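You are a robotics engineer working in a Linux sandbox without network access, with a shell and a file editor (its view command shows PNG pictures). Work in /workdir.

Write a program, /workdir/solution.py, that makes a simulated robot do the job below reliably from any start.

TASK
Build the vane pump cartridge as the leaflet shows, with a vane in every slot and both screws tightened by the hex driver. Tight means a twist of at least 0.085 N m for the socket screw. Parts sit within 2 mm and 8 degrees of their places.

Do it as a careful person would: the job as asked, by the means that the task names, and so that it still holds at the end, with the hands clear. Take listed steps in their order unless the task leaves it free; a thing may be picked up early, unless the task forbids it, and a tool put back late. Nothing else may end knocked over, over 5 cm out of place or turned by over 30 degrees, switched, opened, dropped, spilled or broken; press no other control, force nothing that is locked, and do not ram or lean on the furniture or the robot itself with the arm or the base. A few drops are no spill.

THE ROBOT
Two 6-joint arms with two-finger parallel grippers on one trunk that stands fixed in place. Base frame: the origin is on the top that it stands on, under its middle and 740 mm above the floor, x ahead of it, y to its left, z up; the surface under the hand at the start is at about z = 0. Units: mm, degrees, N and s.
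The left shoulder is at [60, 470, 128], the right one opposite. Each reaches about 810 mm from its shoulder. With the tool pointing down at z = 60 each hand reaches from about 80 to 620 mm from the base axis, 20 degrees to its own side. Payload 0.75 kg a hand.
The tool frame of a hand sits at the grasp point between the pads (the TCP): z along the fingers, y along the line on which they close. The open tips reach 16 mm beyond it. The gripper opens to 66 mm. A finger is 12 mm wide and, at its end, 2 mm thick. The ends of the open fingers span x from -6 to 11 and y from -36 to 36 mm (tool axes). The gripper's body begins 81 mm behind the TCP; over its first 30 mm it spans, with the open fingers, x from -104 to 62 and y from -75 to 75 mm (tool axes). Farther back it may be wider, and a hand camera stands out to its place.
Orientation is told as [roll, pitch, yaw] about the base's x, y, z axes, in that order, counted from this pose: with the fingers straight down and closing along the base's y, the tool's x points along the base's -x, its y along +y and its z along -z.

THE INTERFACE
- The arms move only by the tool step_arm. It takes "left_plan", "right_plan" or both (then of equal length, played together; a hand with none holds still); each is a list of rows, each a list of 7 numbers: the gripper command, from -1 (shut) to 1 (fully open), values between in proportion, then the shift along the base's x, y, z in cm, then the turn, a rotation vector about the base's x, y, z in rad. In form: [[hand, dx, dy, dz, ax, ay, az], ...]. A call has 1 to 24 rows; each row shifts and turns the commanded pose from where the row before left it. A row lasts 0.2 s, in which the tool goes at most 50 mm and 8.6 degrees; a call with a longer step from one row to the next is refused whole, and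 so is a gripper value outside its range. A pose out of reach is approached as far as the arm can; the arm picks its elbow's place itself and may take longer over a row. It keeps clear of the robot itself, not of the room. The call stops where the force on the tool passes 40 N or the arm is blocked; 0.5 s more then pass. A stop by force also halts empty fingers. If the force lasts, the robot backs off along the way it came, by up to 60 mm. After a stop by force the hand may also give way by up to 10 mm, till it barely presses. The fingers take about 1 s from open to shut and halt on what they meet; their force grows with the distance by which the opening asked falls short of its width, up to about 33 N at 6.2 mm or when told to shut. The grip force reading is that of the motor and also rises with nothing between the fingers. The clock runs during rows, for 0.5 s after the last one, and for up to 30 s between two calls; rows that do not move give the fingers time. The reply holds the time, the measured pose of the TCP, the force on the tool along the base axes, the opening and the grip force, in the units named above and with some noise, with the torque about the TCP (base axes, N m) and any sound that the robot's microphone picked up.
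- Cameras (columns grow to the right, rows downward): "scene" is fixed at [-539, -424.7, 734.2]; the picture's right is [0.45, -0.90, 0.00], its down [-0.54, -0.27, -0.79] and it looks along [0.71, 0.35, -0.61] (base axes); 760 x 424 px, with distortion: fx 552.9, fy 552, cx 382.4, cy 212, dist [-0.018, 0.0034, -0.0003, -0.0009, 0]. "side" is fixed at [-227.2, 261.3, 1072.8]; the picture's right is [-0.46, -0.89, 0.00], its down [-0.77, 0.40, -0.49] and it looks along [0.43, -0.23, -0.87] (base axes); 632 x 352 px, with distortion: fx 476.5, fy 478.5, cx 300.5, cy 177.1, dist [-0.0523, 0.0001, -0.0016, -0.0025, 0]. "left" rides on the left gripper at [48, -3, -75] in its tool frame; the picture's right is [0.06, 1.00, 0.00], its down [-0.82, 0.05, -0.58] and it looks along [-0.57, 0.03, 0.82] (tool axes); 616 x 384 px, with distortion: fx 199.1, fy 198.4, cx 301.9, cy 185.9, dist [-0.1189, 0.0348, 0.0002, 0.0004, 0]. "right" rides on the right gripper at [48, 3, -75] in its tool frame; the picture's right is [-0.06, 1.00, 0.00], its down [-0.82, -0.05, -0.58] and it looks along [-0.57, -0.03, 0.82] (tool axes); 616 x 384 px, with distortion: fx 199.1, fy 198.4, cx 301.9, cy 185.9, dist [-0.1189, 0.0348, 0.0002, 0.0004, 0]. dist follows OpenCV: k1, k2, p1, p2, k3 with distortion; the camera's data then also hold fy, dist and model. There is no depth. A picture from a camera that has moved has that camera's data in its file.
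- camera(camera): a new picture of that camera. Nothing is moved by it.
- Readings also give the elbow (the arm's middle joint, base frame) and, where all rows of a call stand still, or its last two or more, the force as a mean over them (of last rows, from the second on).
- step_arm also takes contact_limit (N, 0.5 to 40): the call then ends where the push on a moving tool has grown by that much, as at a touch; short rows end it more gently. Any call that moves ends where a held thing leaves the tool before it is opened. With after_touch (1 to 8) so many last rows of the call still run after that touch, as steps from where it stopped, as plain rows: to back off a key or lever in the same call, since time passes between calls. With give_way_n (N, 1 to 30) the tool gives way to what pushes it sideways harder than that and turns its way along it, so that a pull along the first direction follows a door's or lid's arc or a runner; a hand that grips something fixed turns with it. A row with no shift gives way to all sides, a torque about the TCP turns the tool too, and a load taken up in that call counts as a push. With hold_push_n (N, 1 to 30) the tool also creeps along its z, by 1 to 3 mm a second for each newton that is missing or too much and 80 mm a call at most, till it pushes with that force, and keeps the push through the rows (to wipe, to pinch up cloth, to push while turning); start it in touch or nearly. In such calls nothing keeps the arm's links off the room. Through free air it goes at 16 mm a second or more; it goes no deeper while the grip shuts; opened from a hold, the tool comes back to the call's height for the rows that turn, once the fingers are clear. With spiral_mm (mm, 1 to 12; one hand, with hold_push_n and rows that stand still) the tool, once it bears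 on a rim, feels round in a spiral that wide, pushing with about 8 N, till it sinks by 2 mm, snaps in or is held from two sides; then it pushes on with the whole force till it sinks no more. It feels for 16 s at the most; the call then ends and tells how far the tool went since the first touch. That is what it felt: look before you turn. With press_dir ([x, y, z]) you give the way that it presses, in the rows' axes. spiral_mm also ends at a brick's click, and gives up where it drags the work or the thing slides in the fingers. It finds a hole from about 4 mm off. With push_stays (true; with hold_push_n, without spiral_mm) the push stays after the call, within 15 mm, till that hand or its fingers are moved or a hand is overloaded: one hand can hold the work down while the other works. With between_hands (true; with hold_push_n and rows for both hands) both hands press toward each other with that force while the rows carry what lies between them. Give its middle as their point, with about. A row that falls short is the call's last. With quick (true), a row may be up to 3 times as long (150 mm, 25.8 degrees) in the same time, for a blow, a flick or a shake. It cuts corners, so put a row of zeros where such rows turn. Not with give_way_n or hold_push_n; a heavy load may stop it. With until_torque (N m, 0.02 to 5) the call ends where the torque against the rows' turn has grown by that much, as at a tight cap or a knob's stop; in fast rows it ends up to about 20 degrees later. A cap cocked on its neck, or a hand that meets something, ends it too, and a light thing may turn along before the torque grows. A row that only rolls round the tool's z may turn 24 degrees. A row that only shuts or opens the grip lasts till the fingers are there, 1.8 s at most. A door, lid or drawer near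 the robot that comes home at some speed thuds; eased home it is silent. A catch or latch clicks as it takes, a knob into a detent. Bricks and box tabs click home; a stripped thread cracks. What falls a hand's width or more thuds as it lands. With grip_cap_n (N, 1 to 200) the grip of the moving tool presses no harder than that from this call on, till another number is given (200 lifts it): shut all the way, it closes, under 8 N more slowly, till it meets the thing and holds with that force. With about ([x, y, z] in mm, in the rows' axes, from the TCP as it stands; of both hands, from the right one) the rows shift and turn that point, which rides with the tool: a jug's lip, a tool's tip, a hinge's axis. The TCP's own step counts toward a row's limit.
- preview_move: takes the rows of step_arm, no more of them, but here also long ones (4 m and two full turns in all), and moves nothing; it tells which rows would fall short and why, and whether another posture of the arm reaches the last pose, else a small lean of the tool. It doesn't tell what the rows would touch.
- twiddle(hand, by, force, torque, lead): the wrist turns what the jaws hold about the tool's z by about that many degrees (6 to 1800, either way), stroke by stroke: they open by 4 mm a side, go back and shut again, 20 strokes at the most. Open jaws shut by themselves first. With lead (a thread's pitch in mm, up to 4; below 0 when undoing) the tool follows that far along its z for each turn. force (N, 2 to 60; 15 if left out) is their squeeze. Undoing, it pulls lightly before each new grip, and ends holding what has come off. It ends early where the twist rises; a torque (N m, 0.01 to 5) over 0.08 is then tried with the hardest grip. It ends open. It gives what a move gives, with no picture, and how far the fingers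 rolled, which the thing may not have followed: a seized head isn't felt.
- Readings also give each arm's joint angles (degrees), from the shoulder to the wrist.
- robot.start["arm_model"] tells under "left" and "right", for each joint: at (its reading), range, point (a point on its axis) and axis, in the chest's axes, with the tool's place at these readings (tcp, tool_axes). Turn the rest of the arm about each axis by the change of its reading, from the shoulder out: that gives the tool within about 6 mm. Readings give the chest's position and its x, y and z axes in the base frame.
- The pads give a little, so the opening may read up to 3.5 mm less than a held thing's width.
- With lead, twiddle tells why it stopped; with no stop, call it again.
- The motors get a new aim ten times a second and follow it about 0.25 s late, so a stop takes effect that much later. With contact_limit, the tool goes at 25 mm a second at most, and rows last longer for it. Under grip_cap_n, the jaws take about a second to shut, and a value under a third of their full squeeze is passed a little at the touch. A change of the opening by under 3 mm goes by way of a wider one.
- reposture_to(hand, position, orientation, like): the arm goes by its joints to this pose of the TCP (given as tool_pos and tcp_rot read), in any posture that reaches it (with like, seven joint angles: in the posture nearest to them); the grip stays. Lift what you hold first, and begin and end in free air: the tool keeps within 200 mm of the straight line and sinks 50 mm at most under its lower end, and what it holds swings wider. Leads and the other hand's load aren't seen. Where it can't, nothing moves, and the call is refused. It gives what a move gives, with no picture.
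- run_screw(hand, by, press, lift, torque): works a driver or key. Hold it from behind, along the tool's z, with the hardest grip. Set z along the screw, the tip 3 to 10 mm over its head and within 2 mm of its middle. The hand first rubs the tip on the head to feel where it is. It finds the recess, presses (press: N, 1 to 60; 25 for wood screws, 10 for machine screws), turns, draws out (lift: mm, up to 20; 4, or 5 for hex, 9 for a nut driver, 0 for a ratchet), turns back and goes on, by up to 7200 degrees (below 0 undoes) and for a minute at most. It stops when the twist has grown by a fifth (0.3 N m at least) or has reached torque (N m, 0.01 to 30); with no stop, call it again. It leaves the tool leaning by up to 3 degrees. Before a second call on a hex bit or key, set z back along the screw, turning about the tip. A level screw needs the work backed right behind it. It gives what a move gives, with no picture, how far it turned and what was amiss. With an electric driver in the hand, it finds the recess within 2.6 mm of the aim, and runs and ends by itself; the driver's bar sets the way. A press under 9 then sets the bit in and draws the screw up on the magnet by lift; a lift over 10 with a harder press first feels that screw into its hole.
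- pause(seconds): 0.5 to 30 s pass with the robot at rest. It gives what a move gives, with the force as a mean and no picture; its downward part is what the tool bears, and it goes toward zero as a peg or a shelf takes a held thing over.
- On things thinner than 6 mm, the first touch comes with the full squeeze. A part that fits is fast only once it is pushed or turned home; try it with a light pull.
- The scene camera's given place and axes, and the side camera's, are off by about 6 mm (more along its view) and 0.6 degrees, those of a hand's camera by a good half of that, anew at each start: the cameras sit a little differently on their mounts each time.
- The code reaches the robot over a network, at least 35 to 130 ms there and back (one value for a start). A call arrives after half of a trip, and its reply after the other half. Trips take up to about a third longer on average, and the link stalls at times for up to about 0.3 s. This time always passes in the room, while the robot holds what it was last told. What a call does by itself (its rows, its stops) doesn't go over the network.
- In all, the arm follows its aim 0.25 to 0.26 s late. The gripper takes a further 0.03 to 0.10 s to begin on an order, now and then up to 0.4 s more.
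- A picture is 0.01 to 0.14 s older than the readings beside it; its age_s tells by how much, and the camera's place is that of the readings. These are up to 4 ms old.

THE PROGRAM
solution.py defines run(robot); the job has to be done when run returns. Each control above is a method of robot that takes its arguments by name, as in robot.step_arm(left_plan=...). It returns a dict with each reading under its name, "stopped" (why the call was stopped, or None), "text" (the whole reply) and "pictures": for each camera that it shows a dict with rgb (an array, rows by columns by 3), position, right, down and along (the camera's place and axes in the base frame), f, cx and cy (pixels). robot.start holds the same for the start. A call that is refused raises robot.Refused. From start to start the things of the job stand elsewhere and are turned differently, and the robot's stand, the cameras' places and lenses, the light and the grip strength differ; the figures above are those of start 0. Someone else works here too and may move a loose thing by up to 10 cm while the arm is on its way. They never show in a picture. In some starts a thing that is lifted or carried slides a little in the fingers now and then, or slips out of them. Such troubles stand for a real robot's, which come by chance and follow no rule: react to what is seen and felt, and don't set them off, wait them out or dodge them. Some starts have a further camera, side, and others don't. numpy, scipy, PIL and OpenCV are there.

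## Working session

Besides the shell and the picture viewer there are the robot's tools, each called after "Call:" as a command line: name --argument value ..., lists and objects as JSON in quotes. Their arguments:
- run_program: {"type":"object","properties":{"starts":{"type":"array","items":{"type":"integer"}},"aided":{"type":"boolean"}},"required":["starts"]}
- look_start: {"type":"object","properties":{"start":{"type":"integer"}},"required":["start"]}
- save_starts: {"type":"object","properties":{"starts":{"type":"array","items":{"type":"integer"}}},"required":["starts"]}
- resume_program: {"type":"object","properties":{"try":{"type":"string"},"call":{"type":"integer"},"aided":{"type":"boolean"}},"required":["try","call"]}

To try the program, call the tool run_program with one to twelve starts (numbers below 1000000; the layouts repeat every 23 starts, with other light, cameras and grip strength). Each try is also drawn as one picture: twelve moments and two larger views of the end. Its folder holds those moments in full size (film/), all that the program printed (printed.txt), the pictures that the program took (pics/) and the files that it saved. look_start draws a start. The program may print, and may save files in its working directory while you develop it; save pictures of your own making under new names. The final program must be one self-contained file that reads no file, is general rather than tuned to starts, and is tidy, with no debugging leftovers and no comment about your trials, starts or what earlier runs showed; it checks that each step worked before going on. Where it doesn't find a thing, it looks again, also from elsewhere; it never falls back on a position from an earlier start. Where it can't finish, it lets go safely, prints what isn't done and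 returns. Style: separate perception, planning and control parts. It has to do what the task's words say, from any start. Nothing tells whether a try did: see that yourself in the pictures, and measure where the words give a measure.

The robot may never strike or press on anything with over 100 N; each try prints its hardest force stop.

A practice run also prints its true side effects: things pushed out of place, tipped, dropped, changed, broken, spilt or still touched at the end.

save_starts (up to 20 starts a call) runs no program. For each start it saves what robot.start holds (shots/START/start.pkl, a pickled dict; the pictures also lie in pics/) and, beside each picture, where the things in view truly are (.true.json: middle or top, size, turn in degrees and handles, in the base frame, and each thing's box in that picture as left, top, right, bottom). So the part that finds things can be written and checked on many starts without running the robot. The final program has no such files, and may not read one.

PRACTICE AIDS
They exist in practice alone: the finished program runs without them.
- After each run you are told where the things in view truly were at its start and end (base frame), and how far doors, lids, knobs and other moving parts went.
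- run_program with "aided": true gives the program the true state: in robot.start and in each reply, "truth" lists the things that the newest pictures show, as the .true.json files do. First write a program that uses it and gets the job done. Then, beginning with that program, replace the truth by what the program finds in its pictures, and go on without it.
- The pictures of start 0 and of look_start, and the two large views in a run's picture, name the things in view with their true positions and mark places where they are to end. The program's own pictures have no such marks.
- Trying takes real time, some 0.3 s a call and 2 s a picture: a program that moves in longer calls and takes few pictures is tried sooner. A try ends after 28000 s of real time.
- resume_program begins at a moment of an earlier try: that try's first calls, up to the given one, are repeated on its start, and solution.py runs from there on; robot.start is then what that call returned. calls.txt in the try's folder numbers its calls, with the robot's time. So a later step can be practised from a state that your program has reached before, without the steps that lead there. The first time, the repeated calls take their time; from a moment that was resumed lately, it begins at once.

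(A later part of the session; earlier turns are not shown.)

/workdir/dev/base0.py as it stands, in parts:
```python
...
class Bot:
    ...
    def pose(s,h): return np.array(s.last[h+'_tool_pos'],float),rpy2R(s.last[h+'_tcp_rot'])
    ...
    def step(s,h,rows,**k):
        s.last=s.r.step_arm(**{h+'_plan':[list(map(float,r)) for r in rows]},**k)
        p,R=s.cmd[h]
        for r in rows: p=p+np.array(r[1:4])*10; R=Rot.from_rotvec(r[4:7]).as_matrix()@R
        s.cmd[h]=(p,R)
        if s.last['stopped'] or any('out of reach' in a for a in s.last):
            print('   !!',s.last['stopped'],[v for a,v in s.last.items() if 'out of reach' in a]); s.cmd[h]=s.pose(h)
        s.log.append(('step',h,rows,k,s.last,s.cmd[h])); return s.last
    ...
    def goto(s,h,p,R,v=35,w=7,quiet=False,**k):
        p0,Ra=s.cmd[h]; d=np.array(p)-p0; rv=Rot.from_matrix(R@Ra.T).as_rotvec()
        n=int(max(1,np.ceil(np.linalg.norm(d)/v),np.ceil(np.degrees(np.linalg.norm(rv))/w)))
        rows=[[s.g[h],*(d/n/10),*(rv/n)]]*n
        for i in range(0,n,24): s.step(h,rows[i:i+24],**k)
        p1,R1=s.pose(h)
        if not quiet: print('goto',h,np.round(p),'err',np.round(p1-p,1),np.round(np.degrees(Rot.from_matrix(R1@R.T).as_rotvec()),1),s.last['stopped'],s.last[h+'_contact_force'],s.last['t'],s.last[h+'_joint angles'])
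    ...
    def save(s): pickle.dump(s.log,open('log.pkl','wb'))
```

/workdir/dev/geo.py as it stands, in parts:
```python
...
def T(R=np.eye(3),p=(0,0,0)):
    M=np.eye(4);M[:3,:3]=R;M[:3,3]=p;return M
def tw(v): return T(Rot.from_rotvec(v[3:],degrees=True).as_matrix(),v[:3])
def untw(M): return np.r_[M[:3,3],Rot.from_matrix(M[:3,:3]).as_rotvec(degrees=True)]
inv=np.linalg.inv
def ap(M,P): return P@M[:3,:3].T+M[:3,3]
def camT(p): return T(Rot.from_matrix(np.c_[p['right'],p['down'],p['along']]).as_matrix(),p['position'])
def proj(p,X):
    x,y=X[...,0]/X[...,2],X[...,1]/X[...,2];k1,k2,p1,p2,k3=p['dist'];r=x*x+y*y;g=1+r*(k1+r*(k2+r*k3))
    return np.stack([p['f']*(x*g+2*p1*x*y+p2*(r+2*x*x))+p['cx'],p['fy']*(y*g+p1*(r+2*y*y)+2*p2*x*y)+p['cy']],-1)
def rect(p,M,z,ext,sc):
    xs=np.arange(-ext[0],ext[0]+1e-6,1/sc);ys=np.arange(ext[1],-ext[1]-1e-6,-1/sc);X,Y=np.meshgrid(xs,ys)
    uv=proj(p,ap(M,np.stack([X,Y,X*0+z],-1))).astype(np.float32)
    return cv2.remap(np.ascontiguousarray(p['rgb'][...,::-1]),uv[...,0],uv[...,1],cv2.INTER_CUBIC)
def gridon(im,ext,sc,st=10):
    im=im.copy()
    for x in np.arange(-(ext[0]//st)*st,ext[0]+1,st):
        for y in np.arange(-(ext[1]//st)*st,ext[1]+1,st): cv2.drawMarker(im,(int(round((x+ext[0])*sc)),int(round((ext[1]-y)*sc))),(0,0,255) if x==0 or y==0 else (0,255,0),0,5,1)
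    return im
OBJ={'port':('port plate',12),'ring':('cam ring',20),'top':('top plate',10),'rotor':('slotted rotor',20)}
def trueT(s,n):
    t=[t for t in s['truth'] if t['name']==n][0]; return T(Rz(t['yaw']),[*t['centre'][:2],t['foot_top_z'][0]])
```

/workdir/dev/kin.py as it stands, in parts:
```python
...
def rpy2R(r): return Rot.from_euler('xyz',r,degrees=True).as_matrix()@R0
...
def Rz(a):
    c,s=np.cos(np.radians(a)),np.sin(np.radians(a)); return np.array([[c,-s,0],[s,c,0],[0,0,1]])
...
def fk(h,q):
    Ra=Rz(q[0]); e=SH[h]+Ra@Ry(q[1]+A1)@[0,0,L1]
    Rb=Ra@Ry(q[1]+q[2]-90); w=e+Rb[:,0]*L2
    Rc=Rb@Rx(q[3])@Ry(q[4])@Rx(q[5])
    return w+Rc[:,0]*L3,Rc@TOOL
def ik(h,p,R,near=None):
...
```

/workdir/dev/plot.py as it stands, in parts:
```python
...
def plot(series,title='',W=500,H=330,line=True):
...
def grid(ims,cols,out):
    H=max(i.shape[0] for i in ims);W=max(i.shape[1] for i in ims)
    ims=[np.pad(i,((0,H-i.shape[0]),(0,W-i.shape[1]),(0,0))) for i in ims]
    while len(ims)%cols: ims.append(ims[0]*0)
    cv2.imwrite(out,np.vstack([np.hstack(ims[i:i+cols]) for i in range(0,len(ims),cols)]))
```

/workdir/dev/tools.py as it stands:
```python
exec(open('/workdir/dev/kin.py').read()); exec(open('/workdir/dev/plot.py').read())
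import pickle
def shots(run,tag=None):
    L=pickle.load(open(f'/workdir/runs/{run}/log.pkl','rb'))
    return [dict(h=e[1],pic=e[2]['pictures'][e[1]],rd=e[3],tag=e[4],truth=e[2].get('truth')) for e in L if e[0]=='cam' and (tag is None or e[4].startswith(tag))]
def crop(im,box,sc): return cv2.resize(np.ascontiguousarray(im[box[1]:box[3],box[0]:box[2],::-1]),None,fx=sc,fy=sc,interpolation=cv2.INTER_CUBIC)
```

View /workdir/v/a.png

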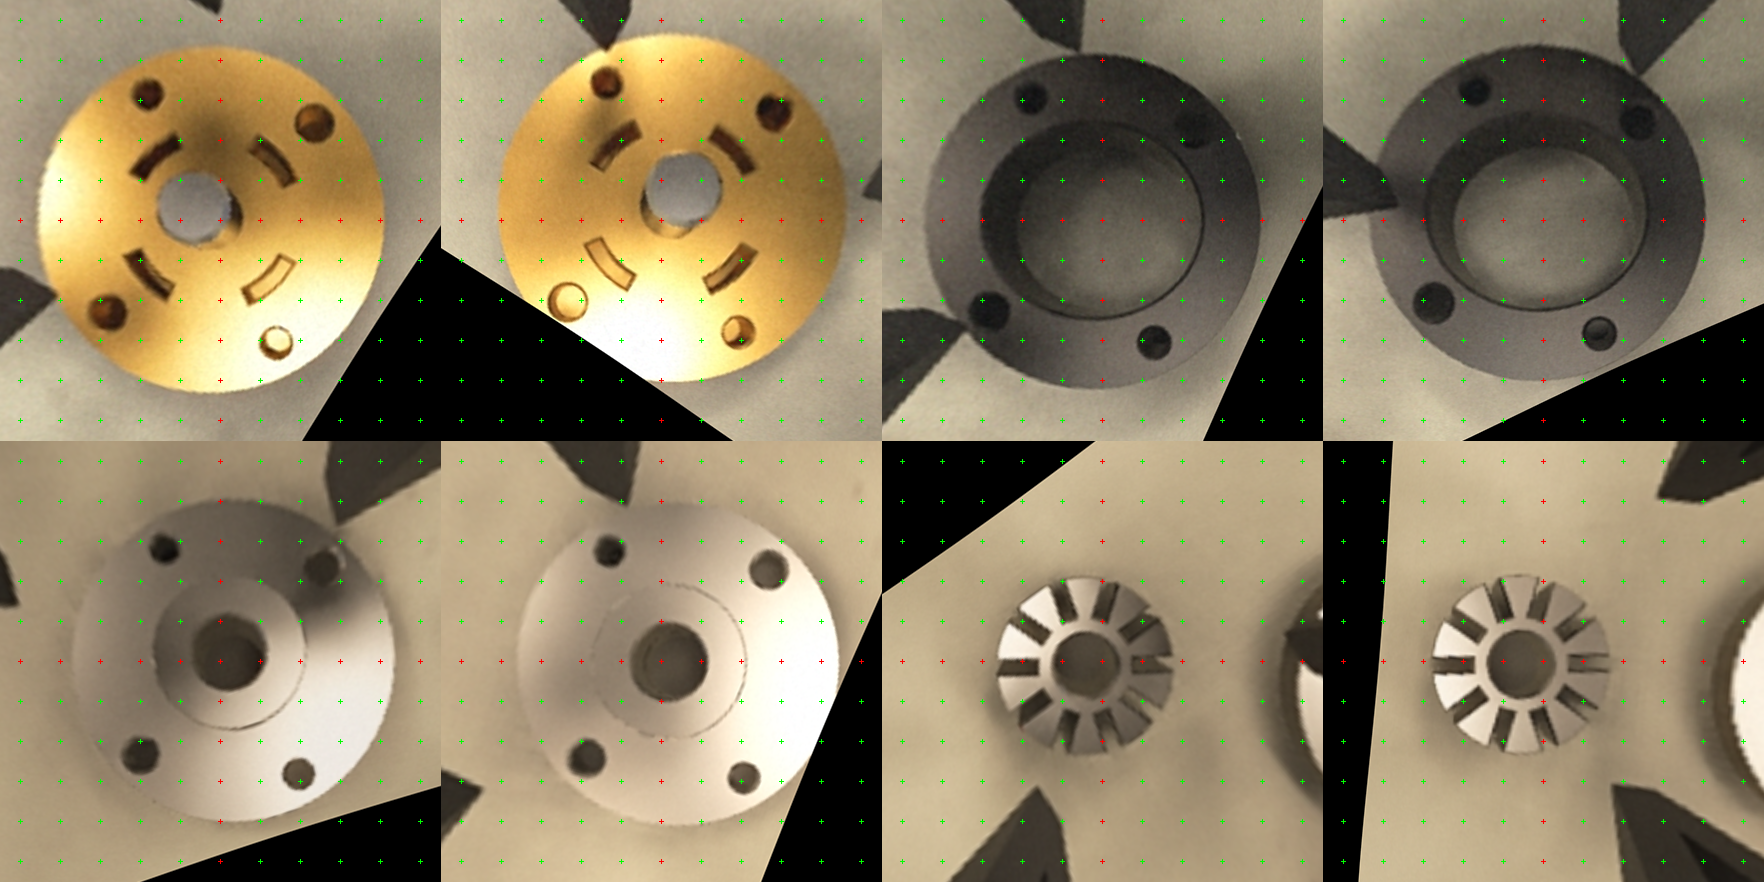

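```bash
cd /workdir; cat > dev/meas.py <<'E'
exec(open('/workdir/dev/geo.py').read())
def circ(cx,cy,r,z,n,r2=None):
    a=np.arange(n)*2*np.pi/n; r2=r if r2 is None else r2; rr=(r+r2)/2+(r-r2)/2*np.cos(2*a)
    return np.c_[cx+rr*np.cos(a),cy+rr*np.sin(a),z+0*a,-np.sin(a),np.cos(a),0*a]
def line(a,b,n):
    a,b=np.array(a,float),np.array(b,float);t=(np.arange(n)+.5)/n; return np.c_[a+t[:,None]*(b-a),np.tile((b-a)/np.linalg.norm(b-a),(n,1))]
def pol(r,a): return r*np.cos(np.radians(a)),r*np.sin(np.radians(a))
def arc(r,a0,a1,z,n):
    a=np.radians(a0+(a1-a0)*(np.arange(n)+.5)/n); return np.c_[r*np.cos(a),r*np.sin(a),z+0*a,-np.sin(a),np.cos(a),0*a]
def rot(E,a): return np.c_[E[:,:3]@Rz(a).T,E[:,3:]@Rz(a).T]
def holes(g,z): return [circ(*pol(g['Rp'],42+k),g['rp'],z,16) for k in(0,180)]+[circ(*pol(g['Rs'],g['as']+k),g['rs'],z,14) for k in(0,180)]
def m_port(g):
    z=12;E=[circ(0,0,42,z,100)]+holes(g,z)+[circ(0,0,g['rt'],g['zt'],20)]
    for k in range(4): E+=[arc(g[r],g['pa']-10+90*k,g['pa']+10+90*k,z,5) for r in('pi','po')]+[line([*pol(g['pi']+1,g['pa']+s*g['pw']+90*k),z],[*pol(g['po']-1,g['pa']+s*g['pw']+90*k),z],2) for s in(-1,1)]
    return np.vstack(E)
def m_ring(g): return np.vstack([circ(0,0,42,20,100),circ(0,0,g['a'],20,70,g['b']),circ(0,0,g['a0'],g['z0'],70,g['b0'])]+holes(g,20))
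def m_top(g): return np.vstack([circ(0,0,42,g['z'],100),circ(0,0,g['hub'],23,50),circ(0,0,g['bore'],23,30)]+holes(g,g['z']))
def m_rotor(g):
    E=[circ(0,0,g['bore'],20,30)]
    for k in range(10): E+=[rot(e,36*k) for e in (arc(23.4,9,27,20,5),line([13,g['w'],20],[22,g['w'],20],6),line([13,-g['w'],20],[22,-g['w'],20],6),line([g['ri'],-1,20],[g['ri'],1,20],2))]
    return np.vstack(E)
def box(a,b,c,z,n,m): return [line([-a+c,s*b,z],[a-c,s*b,z],n) for s in(-1,1)]+[line([s*a,-b+c,z],[s*a,b-c,z],m) for s in(-1,1)]+[line([s*a,t*(b-c),z],[s*(a-c),t*b,z],3) for s in(-1,1) for t in(-1,1)]
def m_tray(g):
    E=box(85,36,g['c'],10,50,24)
    for i in range(5):
        for j in(-1,1):
            x,y=(i-2)*34,j*21
            E+=[line([x+s*g['t'],y-4,g['z']],[x+s*g['t'],y+4,g['z']],4) for s in(-1,1)]+[line([x-.5,y+s*g['w'],g['z']],[x+.5,y+s*g['w'],g['z']],1) for s in(-1,1)]
    return np.vstack(E)
def search(p,M,E,rng):
    im=cv2.GaussianBlur(p['rgb'].astype(np.float32),(0,0),.6)
    uv=proj(p,ap(M,E[:,:3]));t=proj(p,ap(M,E[:,:3]+.1*E[:,3:]))-uv;t/=np.linalg.norm(t,axis=1)[:,None];n=np.c_[-t[:,1],t[:,0]]
    s=np.arange(-rng-1,rng+1.01,.25)
    pr=0
    for o in(-1,0,1):
        Q=(uv[:,None]+s[None,:,None]*n[:,None]+o*t[:,None]).astype(np.float32); pr=pr+cv2.remap(im,Q[...,0],Q[...,1],cv2.INTER_CUBIC)/3
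    g=np.linalg.norm(pr[:,4:]-pr[:,:-4],axis=2);s=s[2:-2]
    pk=(g[:,1:-1]>=g[:,2:])&(g[:,1:-1]>g[:,:-2]);sc=g[:,1:-1]*pk*np.exp(-.5*(s[1:-1]/rng)**2);k=sc.argmax(1)+1;i=np.arange(len(k))
    d=s[k]+.25*.5*(g[i,k-1]-g[i,k+1])/np.minimum(g[i,k-1]-2*g[i,k]+g[i,k+1],-1e-6)
    ok=(sc.max(1)>5)&(uv[:,1]>3)&(uv[:,0]>3)&(uv[:,0]<612)&((uv[:,1]<140+.4*(abs(uv[:,0]-305)-60))|(abs(uv[:,0]-305)<56))
    return uv+d[:,None]*n,n,ok
def fitall(S,model,g0,Ms):
    keys=list(g0);g=np.array([g0[k] for k in keys],float)
    for it,rng in enumerate((10,8,6,4,3,3,2,2,1.5,1.5)):
        free=it>=4
        E=model(dict(zip(keys,g)));C=[search(s['pic'],M,E,rng) for s,M in zip(S,Ms)]
        def res(x):
            E=model(dict(zip(keys,g+x[:len(g)]*free)));r=[x[:len(g)]*.1]
            for i,(s,M,(q,n,ok)) in enumerate(zip(S,Ms,C)):
                v=x[len(g)+6*i:][:6]; r+=[((proj(s['pic'],ap(M@tw(v),E[ok,:3]))-q[ok])*n[ok]).sum(1),v*np.array([0,0,.3,2,2,.5])*(1 if it<3 else .02)]
            return np.concatenate(r)
        o=least_squares(res,np.zeros(len(g)+6*len(S)),loss='cauchy',f_scale=rng/4,max_nfev=15);x=o.x
        g=g+x[:len(g)]*free;Ms=[M@tw(x[len(g)+6*i:][:6]) for i,M in enumerate(Ms)]
    print({k:round(float(v),2) for k,v in zip(keys,g)},'mad',np.median(abs(o.fun)).round(3))
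    return dict(zip(keys,g)),Ms
if __name__=='__main__':
    S=shots('006_start0');H=dict(Rp=35,Rs=35,rp=4.9,rs=4);H['as']=117;ims=[]
    for tag,m,g0 in(('port',m_port,dict(H,rt=6.3,zt=32,pi=20,po=25,pa=45,pw=18)),('ring',m_ring,dict(H,a=28,b=25,a0=27,b0=24,z0=0)),('top',m_top,dict(H,z=10,hub=17,bore=8.3)),('rotor',m_rotor,dict(bore=8.3,w=2.3,ri=12)),('tray',m_tray,dict(c=4,t=1.2,w=5.3,z=24))):
        A=[s for s in S if s['tag']==tag][:4 if tag=='tray' else 6]
        W=trueT(A[0],OBJ[tag][0]) if tag in OBJ else T(Rz(-125),[64.1,-163.5,0])
        g,Ms=fitall(A,m,g0,[inv(camT(s['pic']))@W for s in A])
        for s,M in zip(A,Ms):
            C=W@inv(M);C0=camT(s['pic']);print('   ',C[:3,3]-C0[:3,3],untw(C@inv(C0))[3:])
        z=dict(port=12,ring=20,top=g.get('z'),rotor=20,tray=24)[tag];e=26 if tag=='rotor' else 45;sc=280/e
        ims.append(gridon(np.mean([rect(s['pic'],M,z,(e,e),sc) for s,M in list(zip(A,Ms))[:4]],0).astype(np.uint8),(e,e),sc,5))
    grid(ims,3,'v/a.png')
E
time python3 dev/meas.py
```

```text
{'Rp': 34.16, 'Rs': 34.09, 'rp': 4.86, 'rs': 4.03, 'as': 116.89, 'rt': 6.68, 'zt': 30.05, 'pi': 18.32, 'po': 23.23, 'pa': 41.93, 'pw': 19.91} mad 0.157
    [-3.38 -0.97 -3.65] [-0.14 -1.4  -0.8 ]
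    [-4.55  1.33 -4.16] [-0.25 -1.39 -0.64]
    [-4.3   3.44 -3.92] [-0.36 -1.29 -0.55]
    [-2.68 -0.76 -2.57] [ 0.5  -0.7  -1.29]
    [-3.18 -1.52 -4.64] [-0.16 -1.73 -0.49]
    [-5.22 -0.91 -5.  ] [-0.3  -1.82 -0.48]
{'Rp': 34.42, 'Rs': 34.29, 'rp': 5.17, 'rs': 4.28, 'as': 116.89, 'a': 28.11, 'b': 25.13, 'a0': 27.02, 'b0': 24.01, 'z0': 1.02} mad 0.171
    [-2.11 -2.1  -0.25] [-0.19 -0.96  0.01]
    [-1.59 -1.68  0.87] [ 0.21 -0.52 -0.39]
    [-4.27 -0.35 -0.73] [-0.49 -1.12  0.04]
    [ 1.6  -2.29  0.35] [-0.03 -0.35  0.08]
    [-2.43 -3.19 -1.74] [-0.21 -1.56  0.78]
    [-4.02 -2.41 -1.96] [-0.33 -1.64  0.76]
{'Rp': 34.31, 'Rs': 34.29, 'rp': 5.07, 'rs': 4.11, 'as': 117.06, 'z': 9.83, 'hub': 17.74, 'bore': 9.16} mad 0.185
    [ 0.8  -0.17  5.31] [ 1.22 -1.23 -3.58]
    [ 1.51 -4.52  4.97] [ 1.48 -0.76 -3.67]
    [ 1.58 -2.03  4.63] [ 1.67 -0.85 -3.61]
    [2.31 1.34 5.25] [ 0.74 -0.76 -3.55]
    [1.2  3.25 4.25] [ 1.31 -0.84 -3.28]
    [0.85 4.28 3.43] [ 1.34 -1.01 -3.28]
{'bore': 9.21, 'w': 2.42, 'ri': 12.38} mad 0.21
    [ 2.61 -1.14  7.34] [ 1.92 -0.71 -0.93]
    [-7.24 -4.58  7.64] [ 1.63 -5.22 -0.84]
    [-57.34  -2.95 -26.25] [  2.14 -34.78  -0.12]
    [0.12 1.12 7.51] [ 1.25 -1.97 -0.82]
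    [-28.92 -12.8   -0.97] [  7.97 -17.19   8.32]
    [0.07 4.35 5.02] [ 1.36 -1.66 -0.69]
{'c': 4.04, 't': 1.17, 'w': 5.12, 'z': 23.98} mad 0.158
    [ 6.02 -3.55 -1.31] [1.06 1.47 2.76]
    [-1.44 -2.54 -0.46] [ 0.37 -0.56  2.36]
    [-4.64  0.98 -1.31] [-0.1  -1.1   2.72]
    [-4.92  0.63 -1.44] [-0.09 -1.1   2.73]
real	0m24.218s
user	0m44.863s
sys	0m0.359s
```

View /workdir/v/a.png

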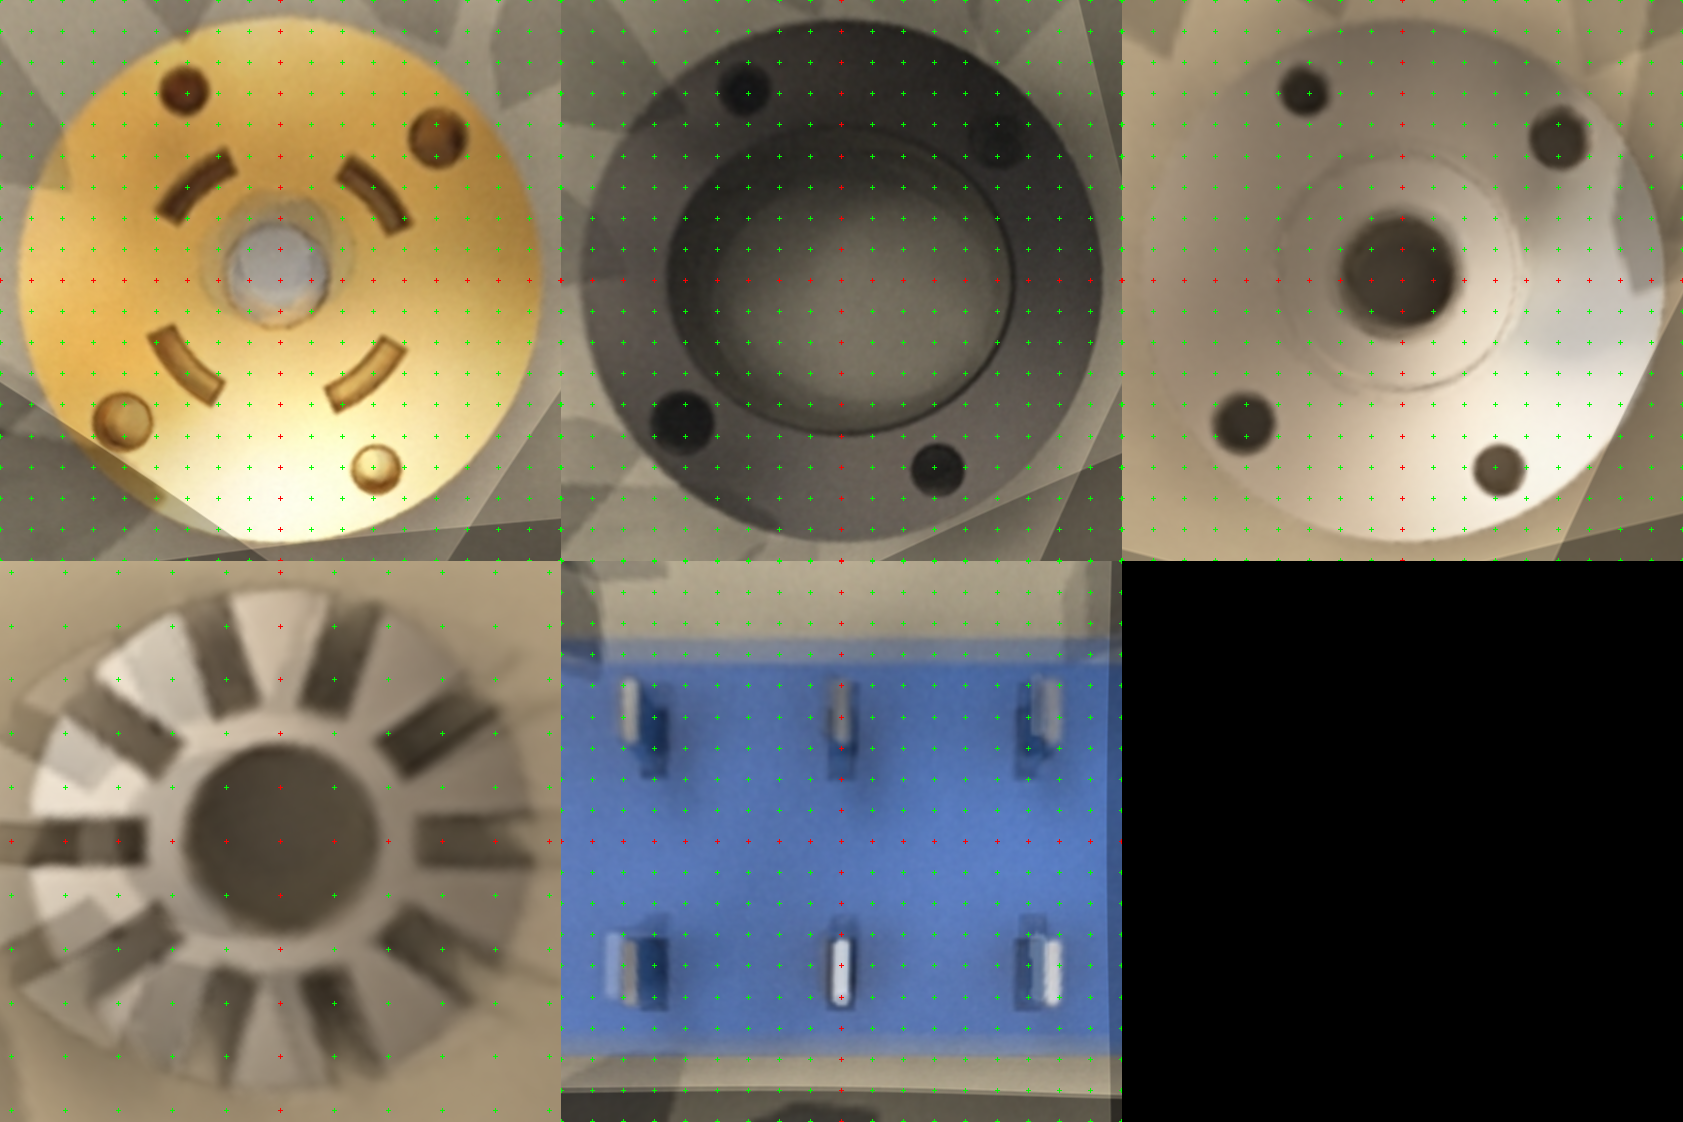

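```bash
cd /workdir; cat > dev/meas2.py <<'E'
__name__='x';exec(open('/workdir/dev/meas.py').read())
S=shots('006_start0')
A=[s for s in S if s['tag'].startswith('back')]
g={'Rp': 34.16, 'Rs': 34.09, 'rp': 4.86, 'rs': 4.03, 'as': 116.89, 'rt': 6.68, 'zt': 30.05, 'pi': 18.32, 'po': 23.23, 'pa': 41.93, 'pw': 19.91}
W=trueT(A[0],'port plate')@T(Rz(3),[0,0,2])
_,Ms=fitall(A,lambda _:m_port(g),dict(a=0),[inv(camT(s['pic']))@T(p=[3.4,1,1.6])@W@T(Rz(-2.3)) for s in A])
X=T(Rot.from_matrix(np.array([-0.058, 0.998, -0.001, -0.816, -0.048, -0.576, -0.575, -0.033, 0.817]).reshape(3,3).T).as_matrix(),[48,3,-75])
q0=None
for s,M in zip(A,Ms):
    C=W@inv(M)@inv(X);C0=camT(s['pic'])@inv(X);q=ik('right',C0[:3,3],C0[:3,:3]);q0=q if q0 is None else q0
    print(s['tag'],q-q0,C[:3,3]-C0[:3,3],untw(C@inv(C0))[3:],C0[:3,3]-s['rd']['right_tool_pos'])
F=[s for s in S if s['tag']=='fing']
grid([crop(F[i]['pic']['rgb'],(215,110,395,230),3.2) for i in (0,2,4,6,7,13)],3,'v/a.png')
E
time python3 dev/meas2.py
```

```text
{'a': 0.0} mad 0.197
back0 [0. 0. 0. 0. 0. 0.] [-1.88 -0.39 -0.94] [-0.29 -1.36  2.17] [ 0.32 -0.62 -0.58]
back0 [-0.75  0.11 -0.24  0.05  0.18 -0.3 ] [-1.58 -0.92 -0.87] [-0.14 -1.19  1.95] [ 0.13 -0.35 -0.54]
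back0 [-1.79  0.05 -0.14 -0.02  0.12 -0.17] [-1.67 -0.47 -0.53] [-0.2  -1.19  2.23] [ 0.31 -0.8  -0.79]
back0 [-1.    0.09 -0.28  0.02  0.23 -0.08] [-1.64 -0.44 -0.95] [-0.39 -1.13  1.98] [ 0.35 -0.6  -0.61]
back1 [-0.98  1.52 -0.26  0.02  0.02 -0.05] [-1.51 -0.7  -0.59] [-0.24 -1.01  2.19] [ 0.12 -0.53 -0.74]
back1 [-0.98  1.46 -0.26  0.02  0.01 -0.05] [-1.68 -0.6  -0.66] [-0.37 -1.17  2.16] [ 0.13 -0.54 -0.6 ]
back1 [-1.   -0.26 -0.28  0.03 -0.15 -0.07] [-1.78 -0.57 -0.79] [-0.23 -1.08  2.15] [ 0.48 -0.68 -0.63]
back1 [-0.98 -0.25 -0.25  0.03 -0.18 -0.02] [-1.69 -0.49 -0.77] [-0.33 -1.11  2.18] [ 0.4  -0.7  -0.83]
back2 [-0.98 -0.15  1.11  0.03 -0.22 -0.01] [-1.77 -0.63 -0.76] [-0.13 -1.17  2.13] [ 0.34 -0.94 -0.78]
back2 [-0.96 -0.06 -0.01  0.03  0.17  0.  ] [-1.7  -0.58 -0.68] [-0.41 -1.18  2.04] [ 0.25 -0.3  -0.66]
back2 [-0.94  0.11 -1.77  0.05  0.13  0.05] [-1.64 -0.38 -0.67] [-0.22 -1.31  2.15] [ 0.14 -0.63 -0.85]
back2 [-0.98  0.14 -0.73  0.05  0.04  0.01] [-1.9  -0.45 -0.71] [-0.3  -1.14  2.01] [ 0.67 -0.58 -0.93]
back3 [-0.93  0.16 -0.71  2.    0.28 -0.01] [-1.77 -0.34 -0.52] [-0.35 -1.23  1.98] [ 0.42 -0.84 -0.91]
back3 [-0.93  0.14 -0.7   0.17  0.52  0.  ] [-1.72 -0.35 -0.84] [-0.24 -1.27  2.11] [ 0.31 -0.61 -0.73]
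back3 [-0.91  0.19 -0.73 -1.54  0.29  0.  ] [-1.45 -0.7  -0.55] [-0.22 -1.17  2.01] [ 0.1  -0.66 -0.96]
back3 [-0.92  0.21 -0.73 -0.1   0.19 -0.08] [-1.65 -0.77 -0.62] [-0.16 -1.22  2.16] [ 0.4  -0.59 -0.71]
back4 [-0.95  0.2  -0.67  0.1   1.98 -0.1 ] [-1.9  -0.18 -0.59] [-0.57 -1.22  2.01] [ 0.34 -0.78 -0.53]
back4 [-0.94  0.22 -0.6   0.08  0.62 -0.06] [-1.77 -0.31 -0.72] [-0.36 -1.17  2.06] [ 0.43 -0.64 -0.68]
back4 [-0.92  0.26 -0.6  -0.   -1.59  0.01] [-1.62 -0.64 -0.85] [-0.25 -1.2   2.12] [ 0.34 -0.48 -0.53]
back4 [-0.92  0.22 -0.54 -0.01  0.02  0.06] [-1.66 -0.34 -1.1 ] [-0.42 -1.13  2.23] [ 0.48 -0.8  -0.48]
back5 [-0.91  0.25 -0.45 -0.01 -0.05  2.68] [-1.91 -0.51 -0.64] [-0.25 -1.18  1.99] [ 0.43 -0.72 -0.9 ]
back5 [-0.91  0.26 -0.45  0.08 -0.03 -0.03] [-1.87 -0.8  -0.71] [-0.09 -1.3   2.14] [ 0.41 -0.65 -0.77]
back5 [-0.91  0.23 -0.37  0.14 -0.04 -3.02] [-1.47 -0.53 -0.67] [-0.31 -1.03  2.  ] [ 0.47 -0.61 -0.82]
back5 [-0.9   0.24 -0.37  0.19 -0.01 -0.29] [-1.64 -0.36 -0.77] [-0.36 -1.21  2.02] [ 0.31 -0.58 -0.77]
real	0m22.549s
user	0m31.472s
sys	0m0.332s
```

View /workdir/v/a.png

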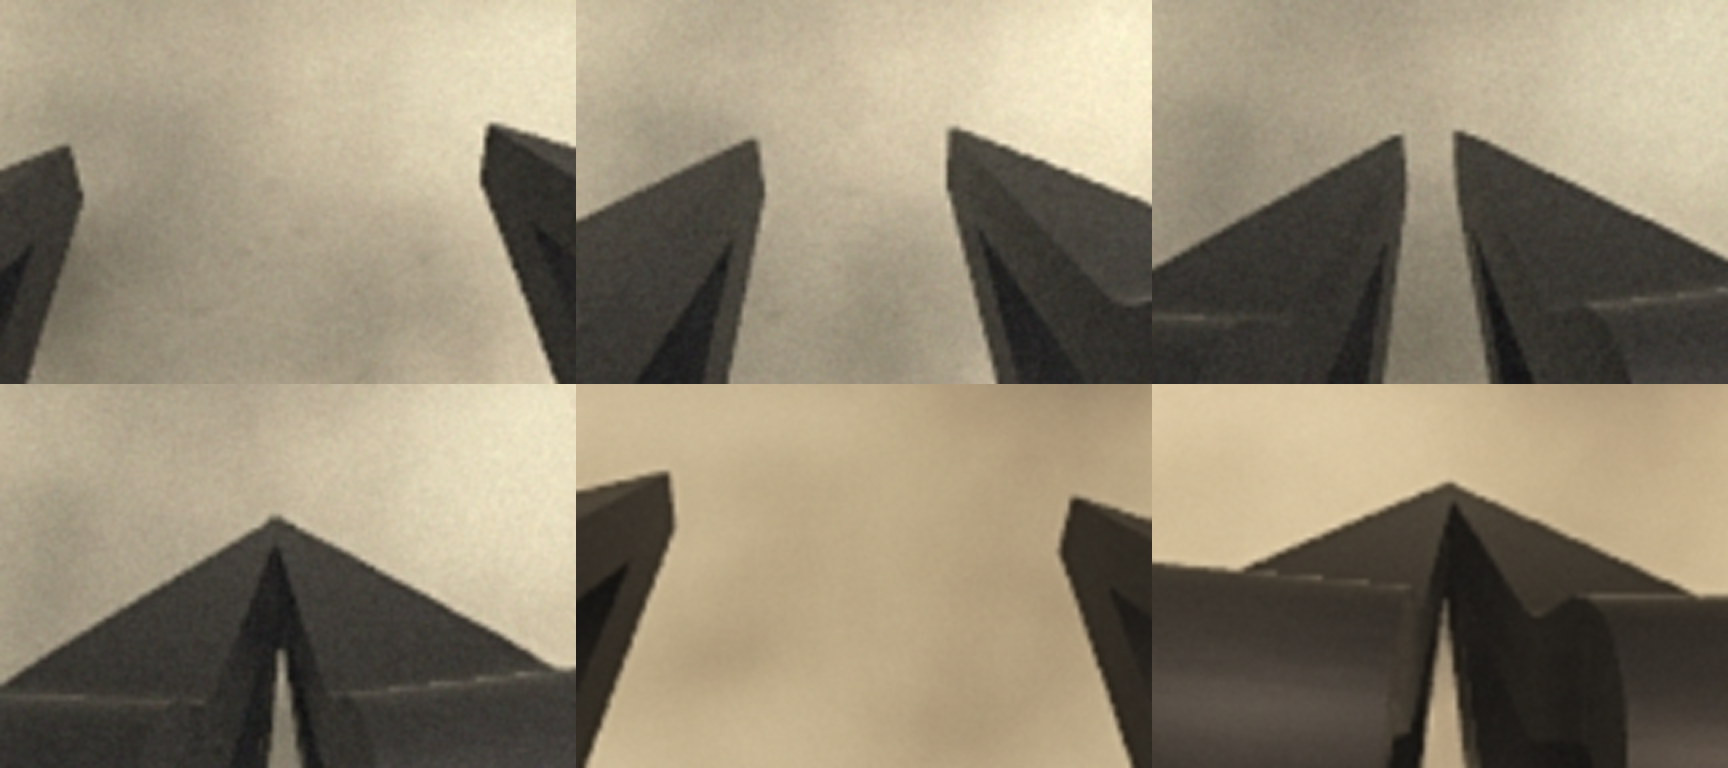

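```bash
cd /workdir; cat > dev/a1.py <<'E'
exec(open('/workdir/dev/tools.py').read())
def jac(h,q):
    p,R=fk(h,q);J=np.zeros((6,6))
    for j in range(6):
        d=q.copy();d[j]+=.01;p1,R1=fk(h,d);J[:,j]=np.r_[(p1-p)/1000,Rot.from_matrix(R1@R.T).as_rotvec()]/np.radians(.01)
    return J
D=[]
for run in('005_start0','005_start7'):
    L=pickle.load(open(f'runs/{run}/log.pkl','rb'));h='right';E=[]
    for e in L[2:]:
        r=e[4];q=ik(h,np.array(r[h+'_tool_pos']),rpy2R(r[h+'_tcp_rot']));qc=ik(h,*e[5])
        E.append(np.r_[q-qc,jac(h,q).T@np.r_[r[h+'_contact_force'],r[h+'_ft_torque']],r[h+'_tool_pos']-e[5][0]])
    E=np.array(E);D.append(E)
    for a,b in((-42,-32),(-32,-22),(-22,-12),(-12,None)): print(E[a:b,12:].mean(0),E[a:b,12:].std(0))
grid([plot([(E[:,j],E[:,6+j]) for E in D],'joint %d'%j,line=False) for j in range(6)],3,'v/a.png')
E
python3 dev/a1.py
```

```text
[-0.78 -2.51 -9.27] [0.62 0.76 1.61]
[-1.35 -2.41 -9.97] [0.56 0.51 2.51]
[-1.68 -2.23 -9.1 ] [0.65 0.96 1.25]
[-2.57 -0.41 -1.23] [0.67 0.55 1.07]
[-0.29 -1.59 -8.68] [0.45 0.63 1.99]
[ -0.79  -1.44 -10.13] [0.46 0.44 2.52]
[ -1.65  -1.28 -10.97] [0.84 0.63 1.69]
[-2.78  0.2  -2.16] [0.54 0.45 0.61]
```

View /workdir/v/a.png

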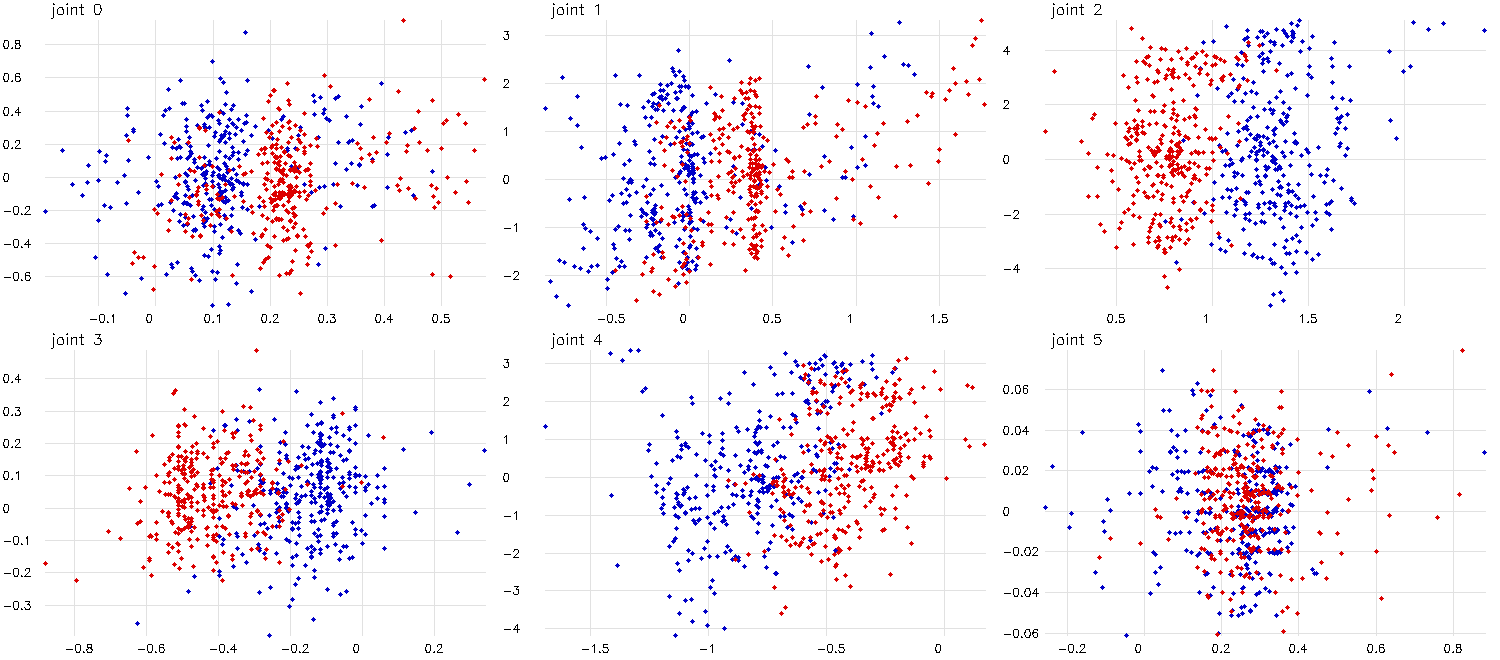

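```bash
cd /workdir; cat >> dev/a1.py <<'E'
ims=[]
for E in D:
    n=np.arange(190,290)
    ims+=[plot([(n,E[n,12+k]) for k in range(3)],'xyz err'),plot([(n,E[n,k]) for k in range(5)],'q err'),plot([(n,E[n,6+k]) for k in (0,1,2,3,4)],'tau')]
grid(ims,3,'v/a.png')
E
python3 dev/a1.py >/dev/null
```

```text
(no output)
```

View /workdir/v/a.png

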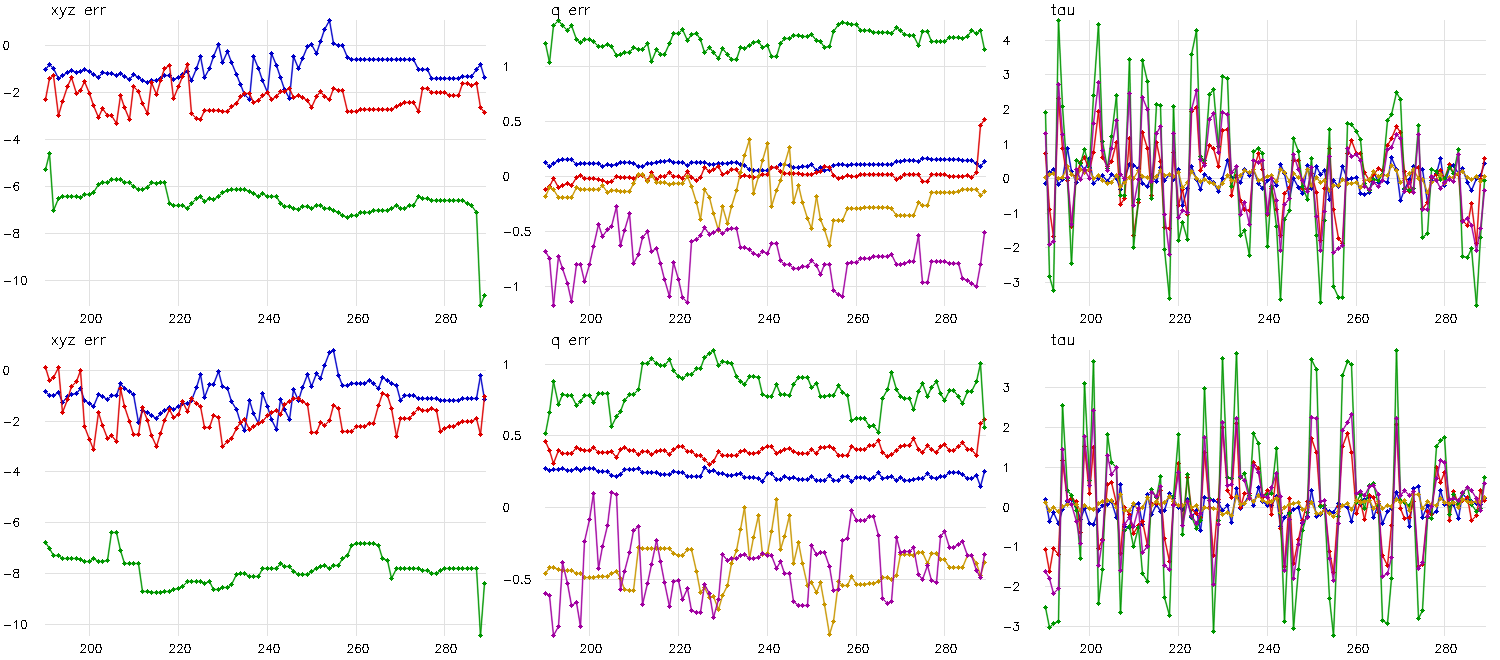

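```bash
cd /workdir; cat > dev/e5.py <<'E'
def run(robot):
    b=Bot(robot); h='right'; out={}
    b.goto(h,[200,-150,250],rpy2R([0,0,40]))
    b.goto(h,[170,30,120],rpy2R([0,0,40]))
    t0=time.time()
    r=robot.preview_move(right_plan=[[1,-5,0,0,0,0,0],[1,-5,0,0,0,0,0],[1,-5,0,0,0,0,0],[1,15,0,0,0,0,0]]); print({k:v for k,v in r.items()},time.time()-t0)
    t0=time.time()
    r=robot.preview_move(right_plan=[[1,1,0,0,0,0,0]]); print(r,time.time()-t0)
    def rec(n):
        out.setdefault(n,[]).append(np.r_[b.pose(h)[0],b.cmd[h][0],b.last[h+'_contact_force'],b.last[h+'_tcp_rot'],b.last['t'],b.last[h+'_elbow']])
    for i in range(25): b.last=robot.pause(seconds=.5); rec('pause')
    for i in range(25): b.step(h,[[1,0,0,0,0,0,0]]); rec('zero')
    for i in range(25): b.step(h,[[1,1e-3*(-1)**i,0,0,0,0,0]]); rec('tiny')
    for ax in range(3):
        for i in range(40):
            r=[1,0,0,0,0,0,0]; r[1+ax]=(.025 if ax<2 else -.07)*(1 if i<20 else -1); b.step(h,[r]); rec('xyz'[ax])
    for i in range(25): b.last=robot.pause(seconds=.5); rec('pause2')
    pickle.dump(out,open('out.pkl','wb')); b.save()
E
cat dev/kin.py dev/base0.py dev/e5.py > solution.py
```

```text
(no output)
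```

Call:
run_program --starts '[0]' --aided true

```text
start 0: the program ran to its end; ended at 200 s after 224 calls; force stops 0; side effects: none; picture: runs/007_start0/film.png
truly, at the start (base frame, mm): port plate middle [130.0, 37.0, 16.0], turned -100.0 degrees; cam ring middle [246.0, -66.0, 10.0], turned -98.0 degrees; slotted rotor middle [79.0, 187.0, 10.0], turned -2.0 degrees; top plate middle [181.0, 172.0, 12.0], turned -164.0 degrees; vane middle [86.0, -96.0, 14.0], turned -35.0 degrees; vane middle [67.0, -124.0, 14.0], turned -35.0 degrees; vane middle [47.0, -151.0, 14.0], turned -35.0 degrees; vane middle [27.0, -179.0, 14.0], turned -35.0 degrees; vane middle [8.0, -207.0, 14.0], turned -35.0 degrees; vane middle [120.0, -120.0, 14.0], turned -35.0 degrees; vane middle [101.0, -148.0, 14.0], turned -35.0 degrees; vane middle [81.0, -176.0, 14.0], turned -35.0 degrees; vane middle [62.0, -203.0, 14.0], turned -35.0 degrees; vane middle [42.0, -231.0, 14.0], turned -35.0 degrees; locating pin middle [213.0, -179.0, 24.0], turned -87.0 degrees; locating pin middle [215.0, -217.0, 24.0], turned -87.0 degrees
truly, at the end (base frame, mm): port plate middle [130.0, 37.0, 16.0], turned -100.0 degrees; cam ring middle [246.0, -66.0, 10.0], turned -98.0 degrees; slotted rotor middle [79.0, 187.0, 10.0], turned -2.0 degrees; top plate middle [181.0, 172.0, 12.0], turned -164.0 degrees; vane middle [86.0, -96.0, 14.0], turned -35.0 degrees; vane middle [67.0, -124.0, 14.0], turned -35.0 degrees; vane middle [47.0, -151.0, 14.0], turned -35.0 degrees; vane middle [27.0, -179.0, 14.0], turned -35.0 degrees; vane middle [8.0, -207.0, 14.0], turned -35.0 degrees; vane middle [120.0, -120.0, 14.0], turned -35.0 degrees; vane middle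 [101.0, -148.0, 14.0], turned -35.0 degrees; vane middle [81.0, -176.0, 14.0], turned -35.0 degrees; vane middle [62.0, -203.0, 14.0], turned -35.0 degrees; vane middle [42.0, -231.0, 14.0], turned -35.0 degrees; locating pin middle [213.0, -179.0, 24.0], turned -87.0 degrees; locating pin middle [215.0, -217.0, 24.0], turned -87.0 degrees
179.0, 24.0], 'size': [8.0, 8.0, 40.0], 'yaw': -87.0, 'tilt': 0, 'foot_top_z': [4.0, 44.0]}, {'name': 'locating pin', 'centre': [215.0, -217.0, 24.0], 'size': [8.0, 8.0, 40.0], 'yaw': -87.0, 'tilt': 0, 'foot_top_z': [4.0, 44.0]}], 'pictures': {}} 0.1387195587158203
{'stopped': None, 'text': 'every row is in reach', 'every row is in reach': '', 'truth': [{'name': 'port plate', 'centre': [130.0, 37.0, 16.0], 'size': [84.0, 84.0, 32.0], 'yaw': -100.0, 'tilt': 0, 'foot_top_z': [0.0, 32.0]}, {'name': 'cam ring', 'centre': [246.0, -66.0, 10.0], 'size': [84.0, 84.0, 20.0], 'yaw': -98.0, 'tilt': 0, 'foot_top_z': [0.0, 20.0]}, {'name': 'slotted rotor', 'centre': [79.0, 187.0, 10.0], 'size': [46.0, 47.0, 20.0], 'yaw': -2.0, 'tilt': 0, 'foot_top_z': [0.0, 20.0]}, {'name': 'top plate', 'centre': [181.0, 172.0, 12.0], 'size': [84.0, 84.0, 23.0], 'yaw': -164.0, 'tilt': 0, 'foot_top_z': [0.0, 23.0]}, {'name': 'vane', 'centre': [86.0, -96.0, 14.0], 'size': [11.0, 3.0, 20.0], 'yaw': -35.0, 'tilt': 0, 'foot_top_z': [4.0, 24.0]}, {'name': 'vane', 'centre': [67.0, -124.0, 14.0], 'size': [11.0, 3.0, 20.0], 'yaw': -35.0, 'tilt': 0, 'foot_top_z': [4.0, 24.0]}, {'name': 'vane', 'centre': [47.0, -151.0, 14.0], 'size': [11.0, 3.0, 20.0], 'yaw': -35.0, 'tilt': 0, 'foot_top_z': [4.0, 24.0]}, {'name': 'vane', 'centre': [27.0, -179.0, 14.0], 'size': [11.0, 3.0, 20.0], 'yaw': -35.0, 'tilt': 0, 'foot_top_z': [4.0, 24.0]}, {'name': 'vane', 'centre': [8.0, -207.0, 14.0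], 'size': [11.0, 3.0, 20.0], 'yaw': -35.0, 'tilt': 0, 'foot_top_z': [4.0, 24.0]}, {'name': 'vane', 'centre': [120.0, -120.0, 14.0], 'size': [11.0, 3.0, 20.0], 'yaw': -35.0, 'tilt': 0, 'foot_top_z': [4.0, 24.0]}, {'name': 'vane', 'centre': [101.0, -148.0, 14.0], 'size': [11.0, 3.0, 20.0], 'yaw': -35.0, 'tilt': 0, 'foot_top_z': [4.0, 24.0]}, {'name': 'vane', 'centre': [81.0, -176.0, 14.0], 'size': [11.0, 3.0, 20.0], 'yaw': -35.0, 'tilt': 0, 'foot_top_z': [4.0, 24.0]}, {'name': 'vane', 'centre': [62.0, -203.0, 14.0], 'size': [11.0, 3.0, 20.0], 'yaw': -35.0, 'tilt': 0, 'foot_top_z': [4.0, 24.0]}, {'name': 'vane', 'centre': [42.0, -231.0, 14.0], 'size': [11.0, 3.0, 20.0], 'yaw': -35.0, 'tilt': 0, 'foot_top_z': [4.0, 24.0]}, {'name': 'locating pin', 'centre': [213.0, -179.0, 24.0], 'size': [8.0, 8.0, 40.0], 'yaw': -87.0, 'tilt': 0, 'foot_top_z': [4.0, 44.0]}, {'name': 'locating pin', 'centre': [215.0, -217.0, 24.0], 'size': [8.0, 8.0, 40.0], 'yaw': -87.0, 'tilt': 0, 'foot_top_z': [4.0, 44.0]}], 'pictures': {}} 0.15491127967834473
```

```bash
cd /workdir; python3 -c "
exec(open('dev/tools.py').read())
O=pickle.load(open('runs/007_start0/out.pkl','rb'))
E=np.vstack([np.array(v) for v in O.values()]);n=np.arange(len(E))
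grid([plot([(n,E[:,k]-E[0,3+k]) for k in range(2)]+[(n,E[:,3+k]-E[0,3+k]) for k in range(2)],'xy',W=1500),plot([(n,E[:,2]),(n,E[:,5]),(n,E[:,15]-E[0,15]+115)],'z',W=1500,H=220),plot([(n,E[:,6+k]) for k in range(3)],'F',W=1500,H=220),plot([(n,E[:,9+k]-E[0,9+k]) for k in range(3)],'rpy',W=1500,H=220)],1,'v/a.png')
"
```

```text
(no output)
```

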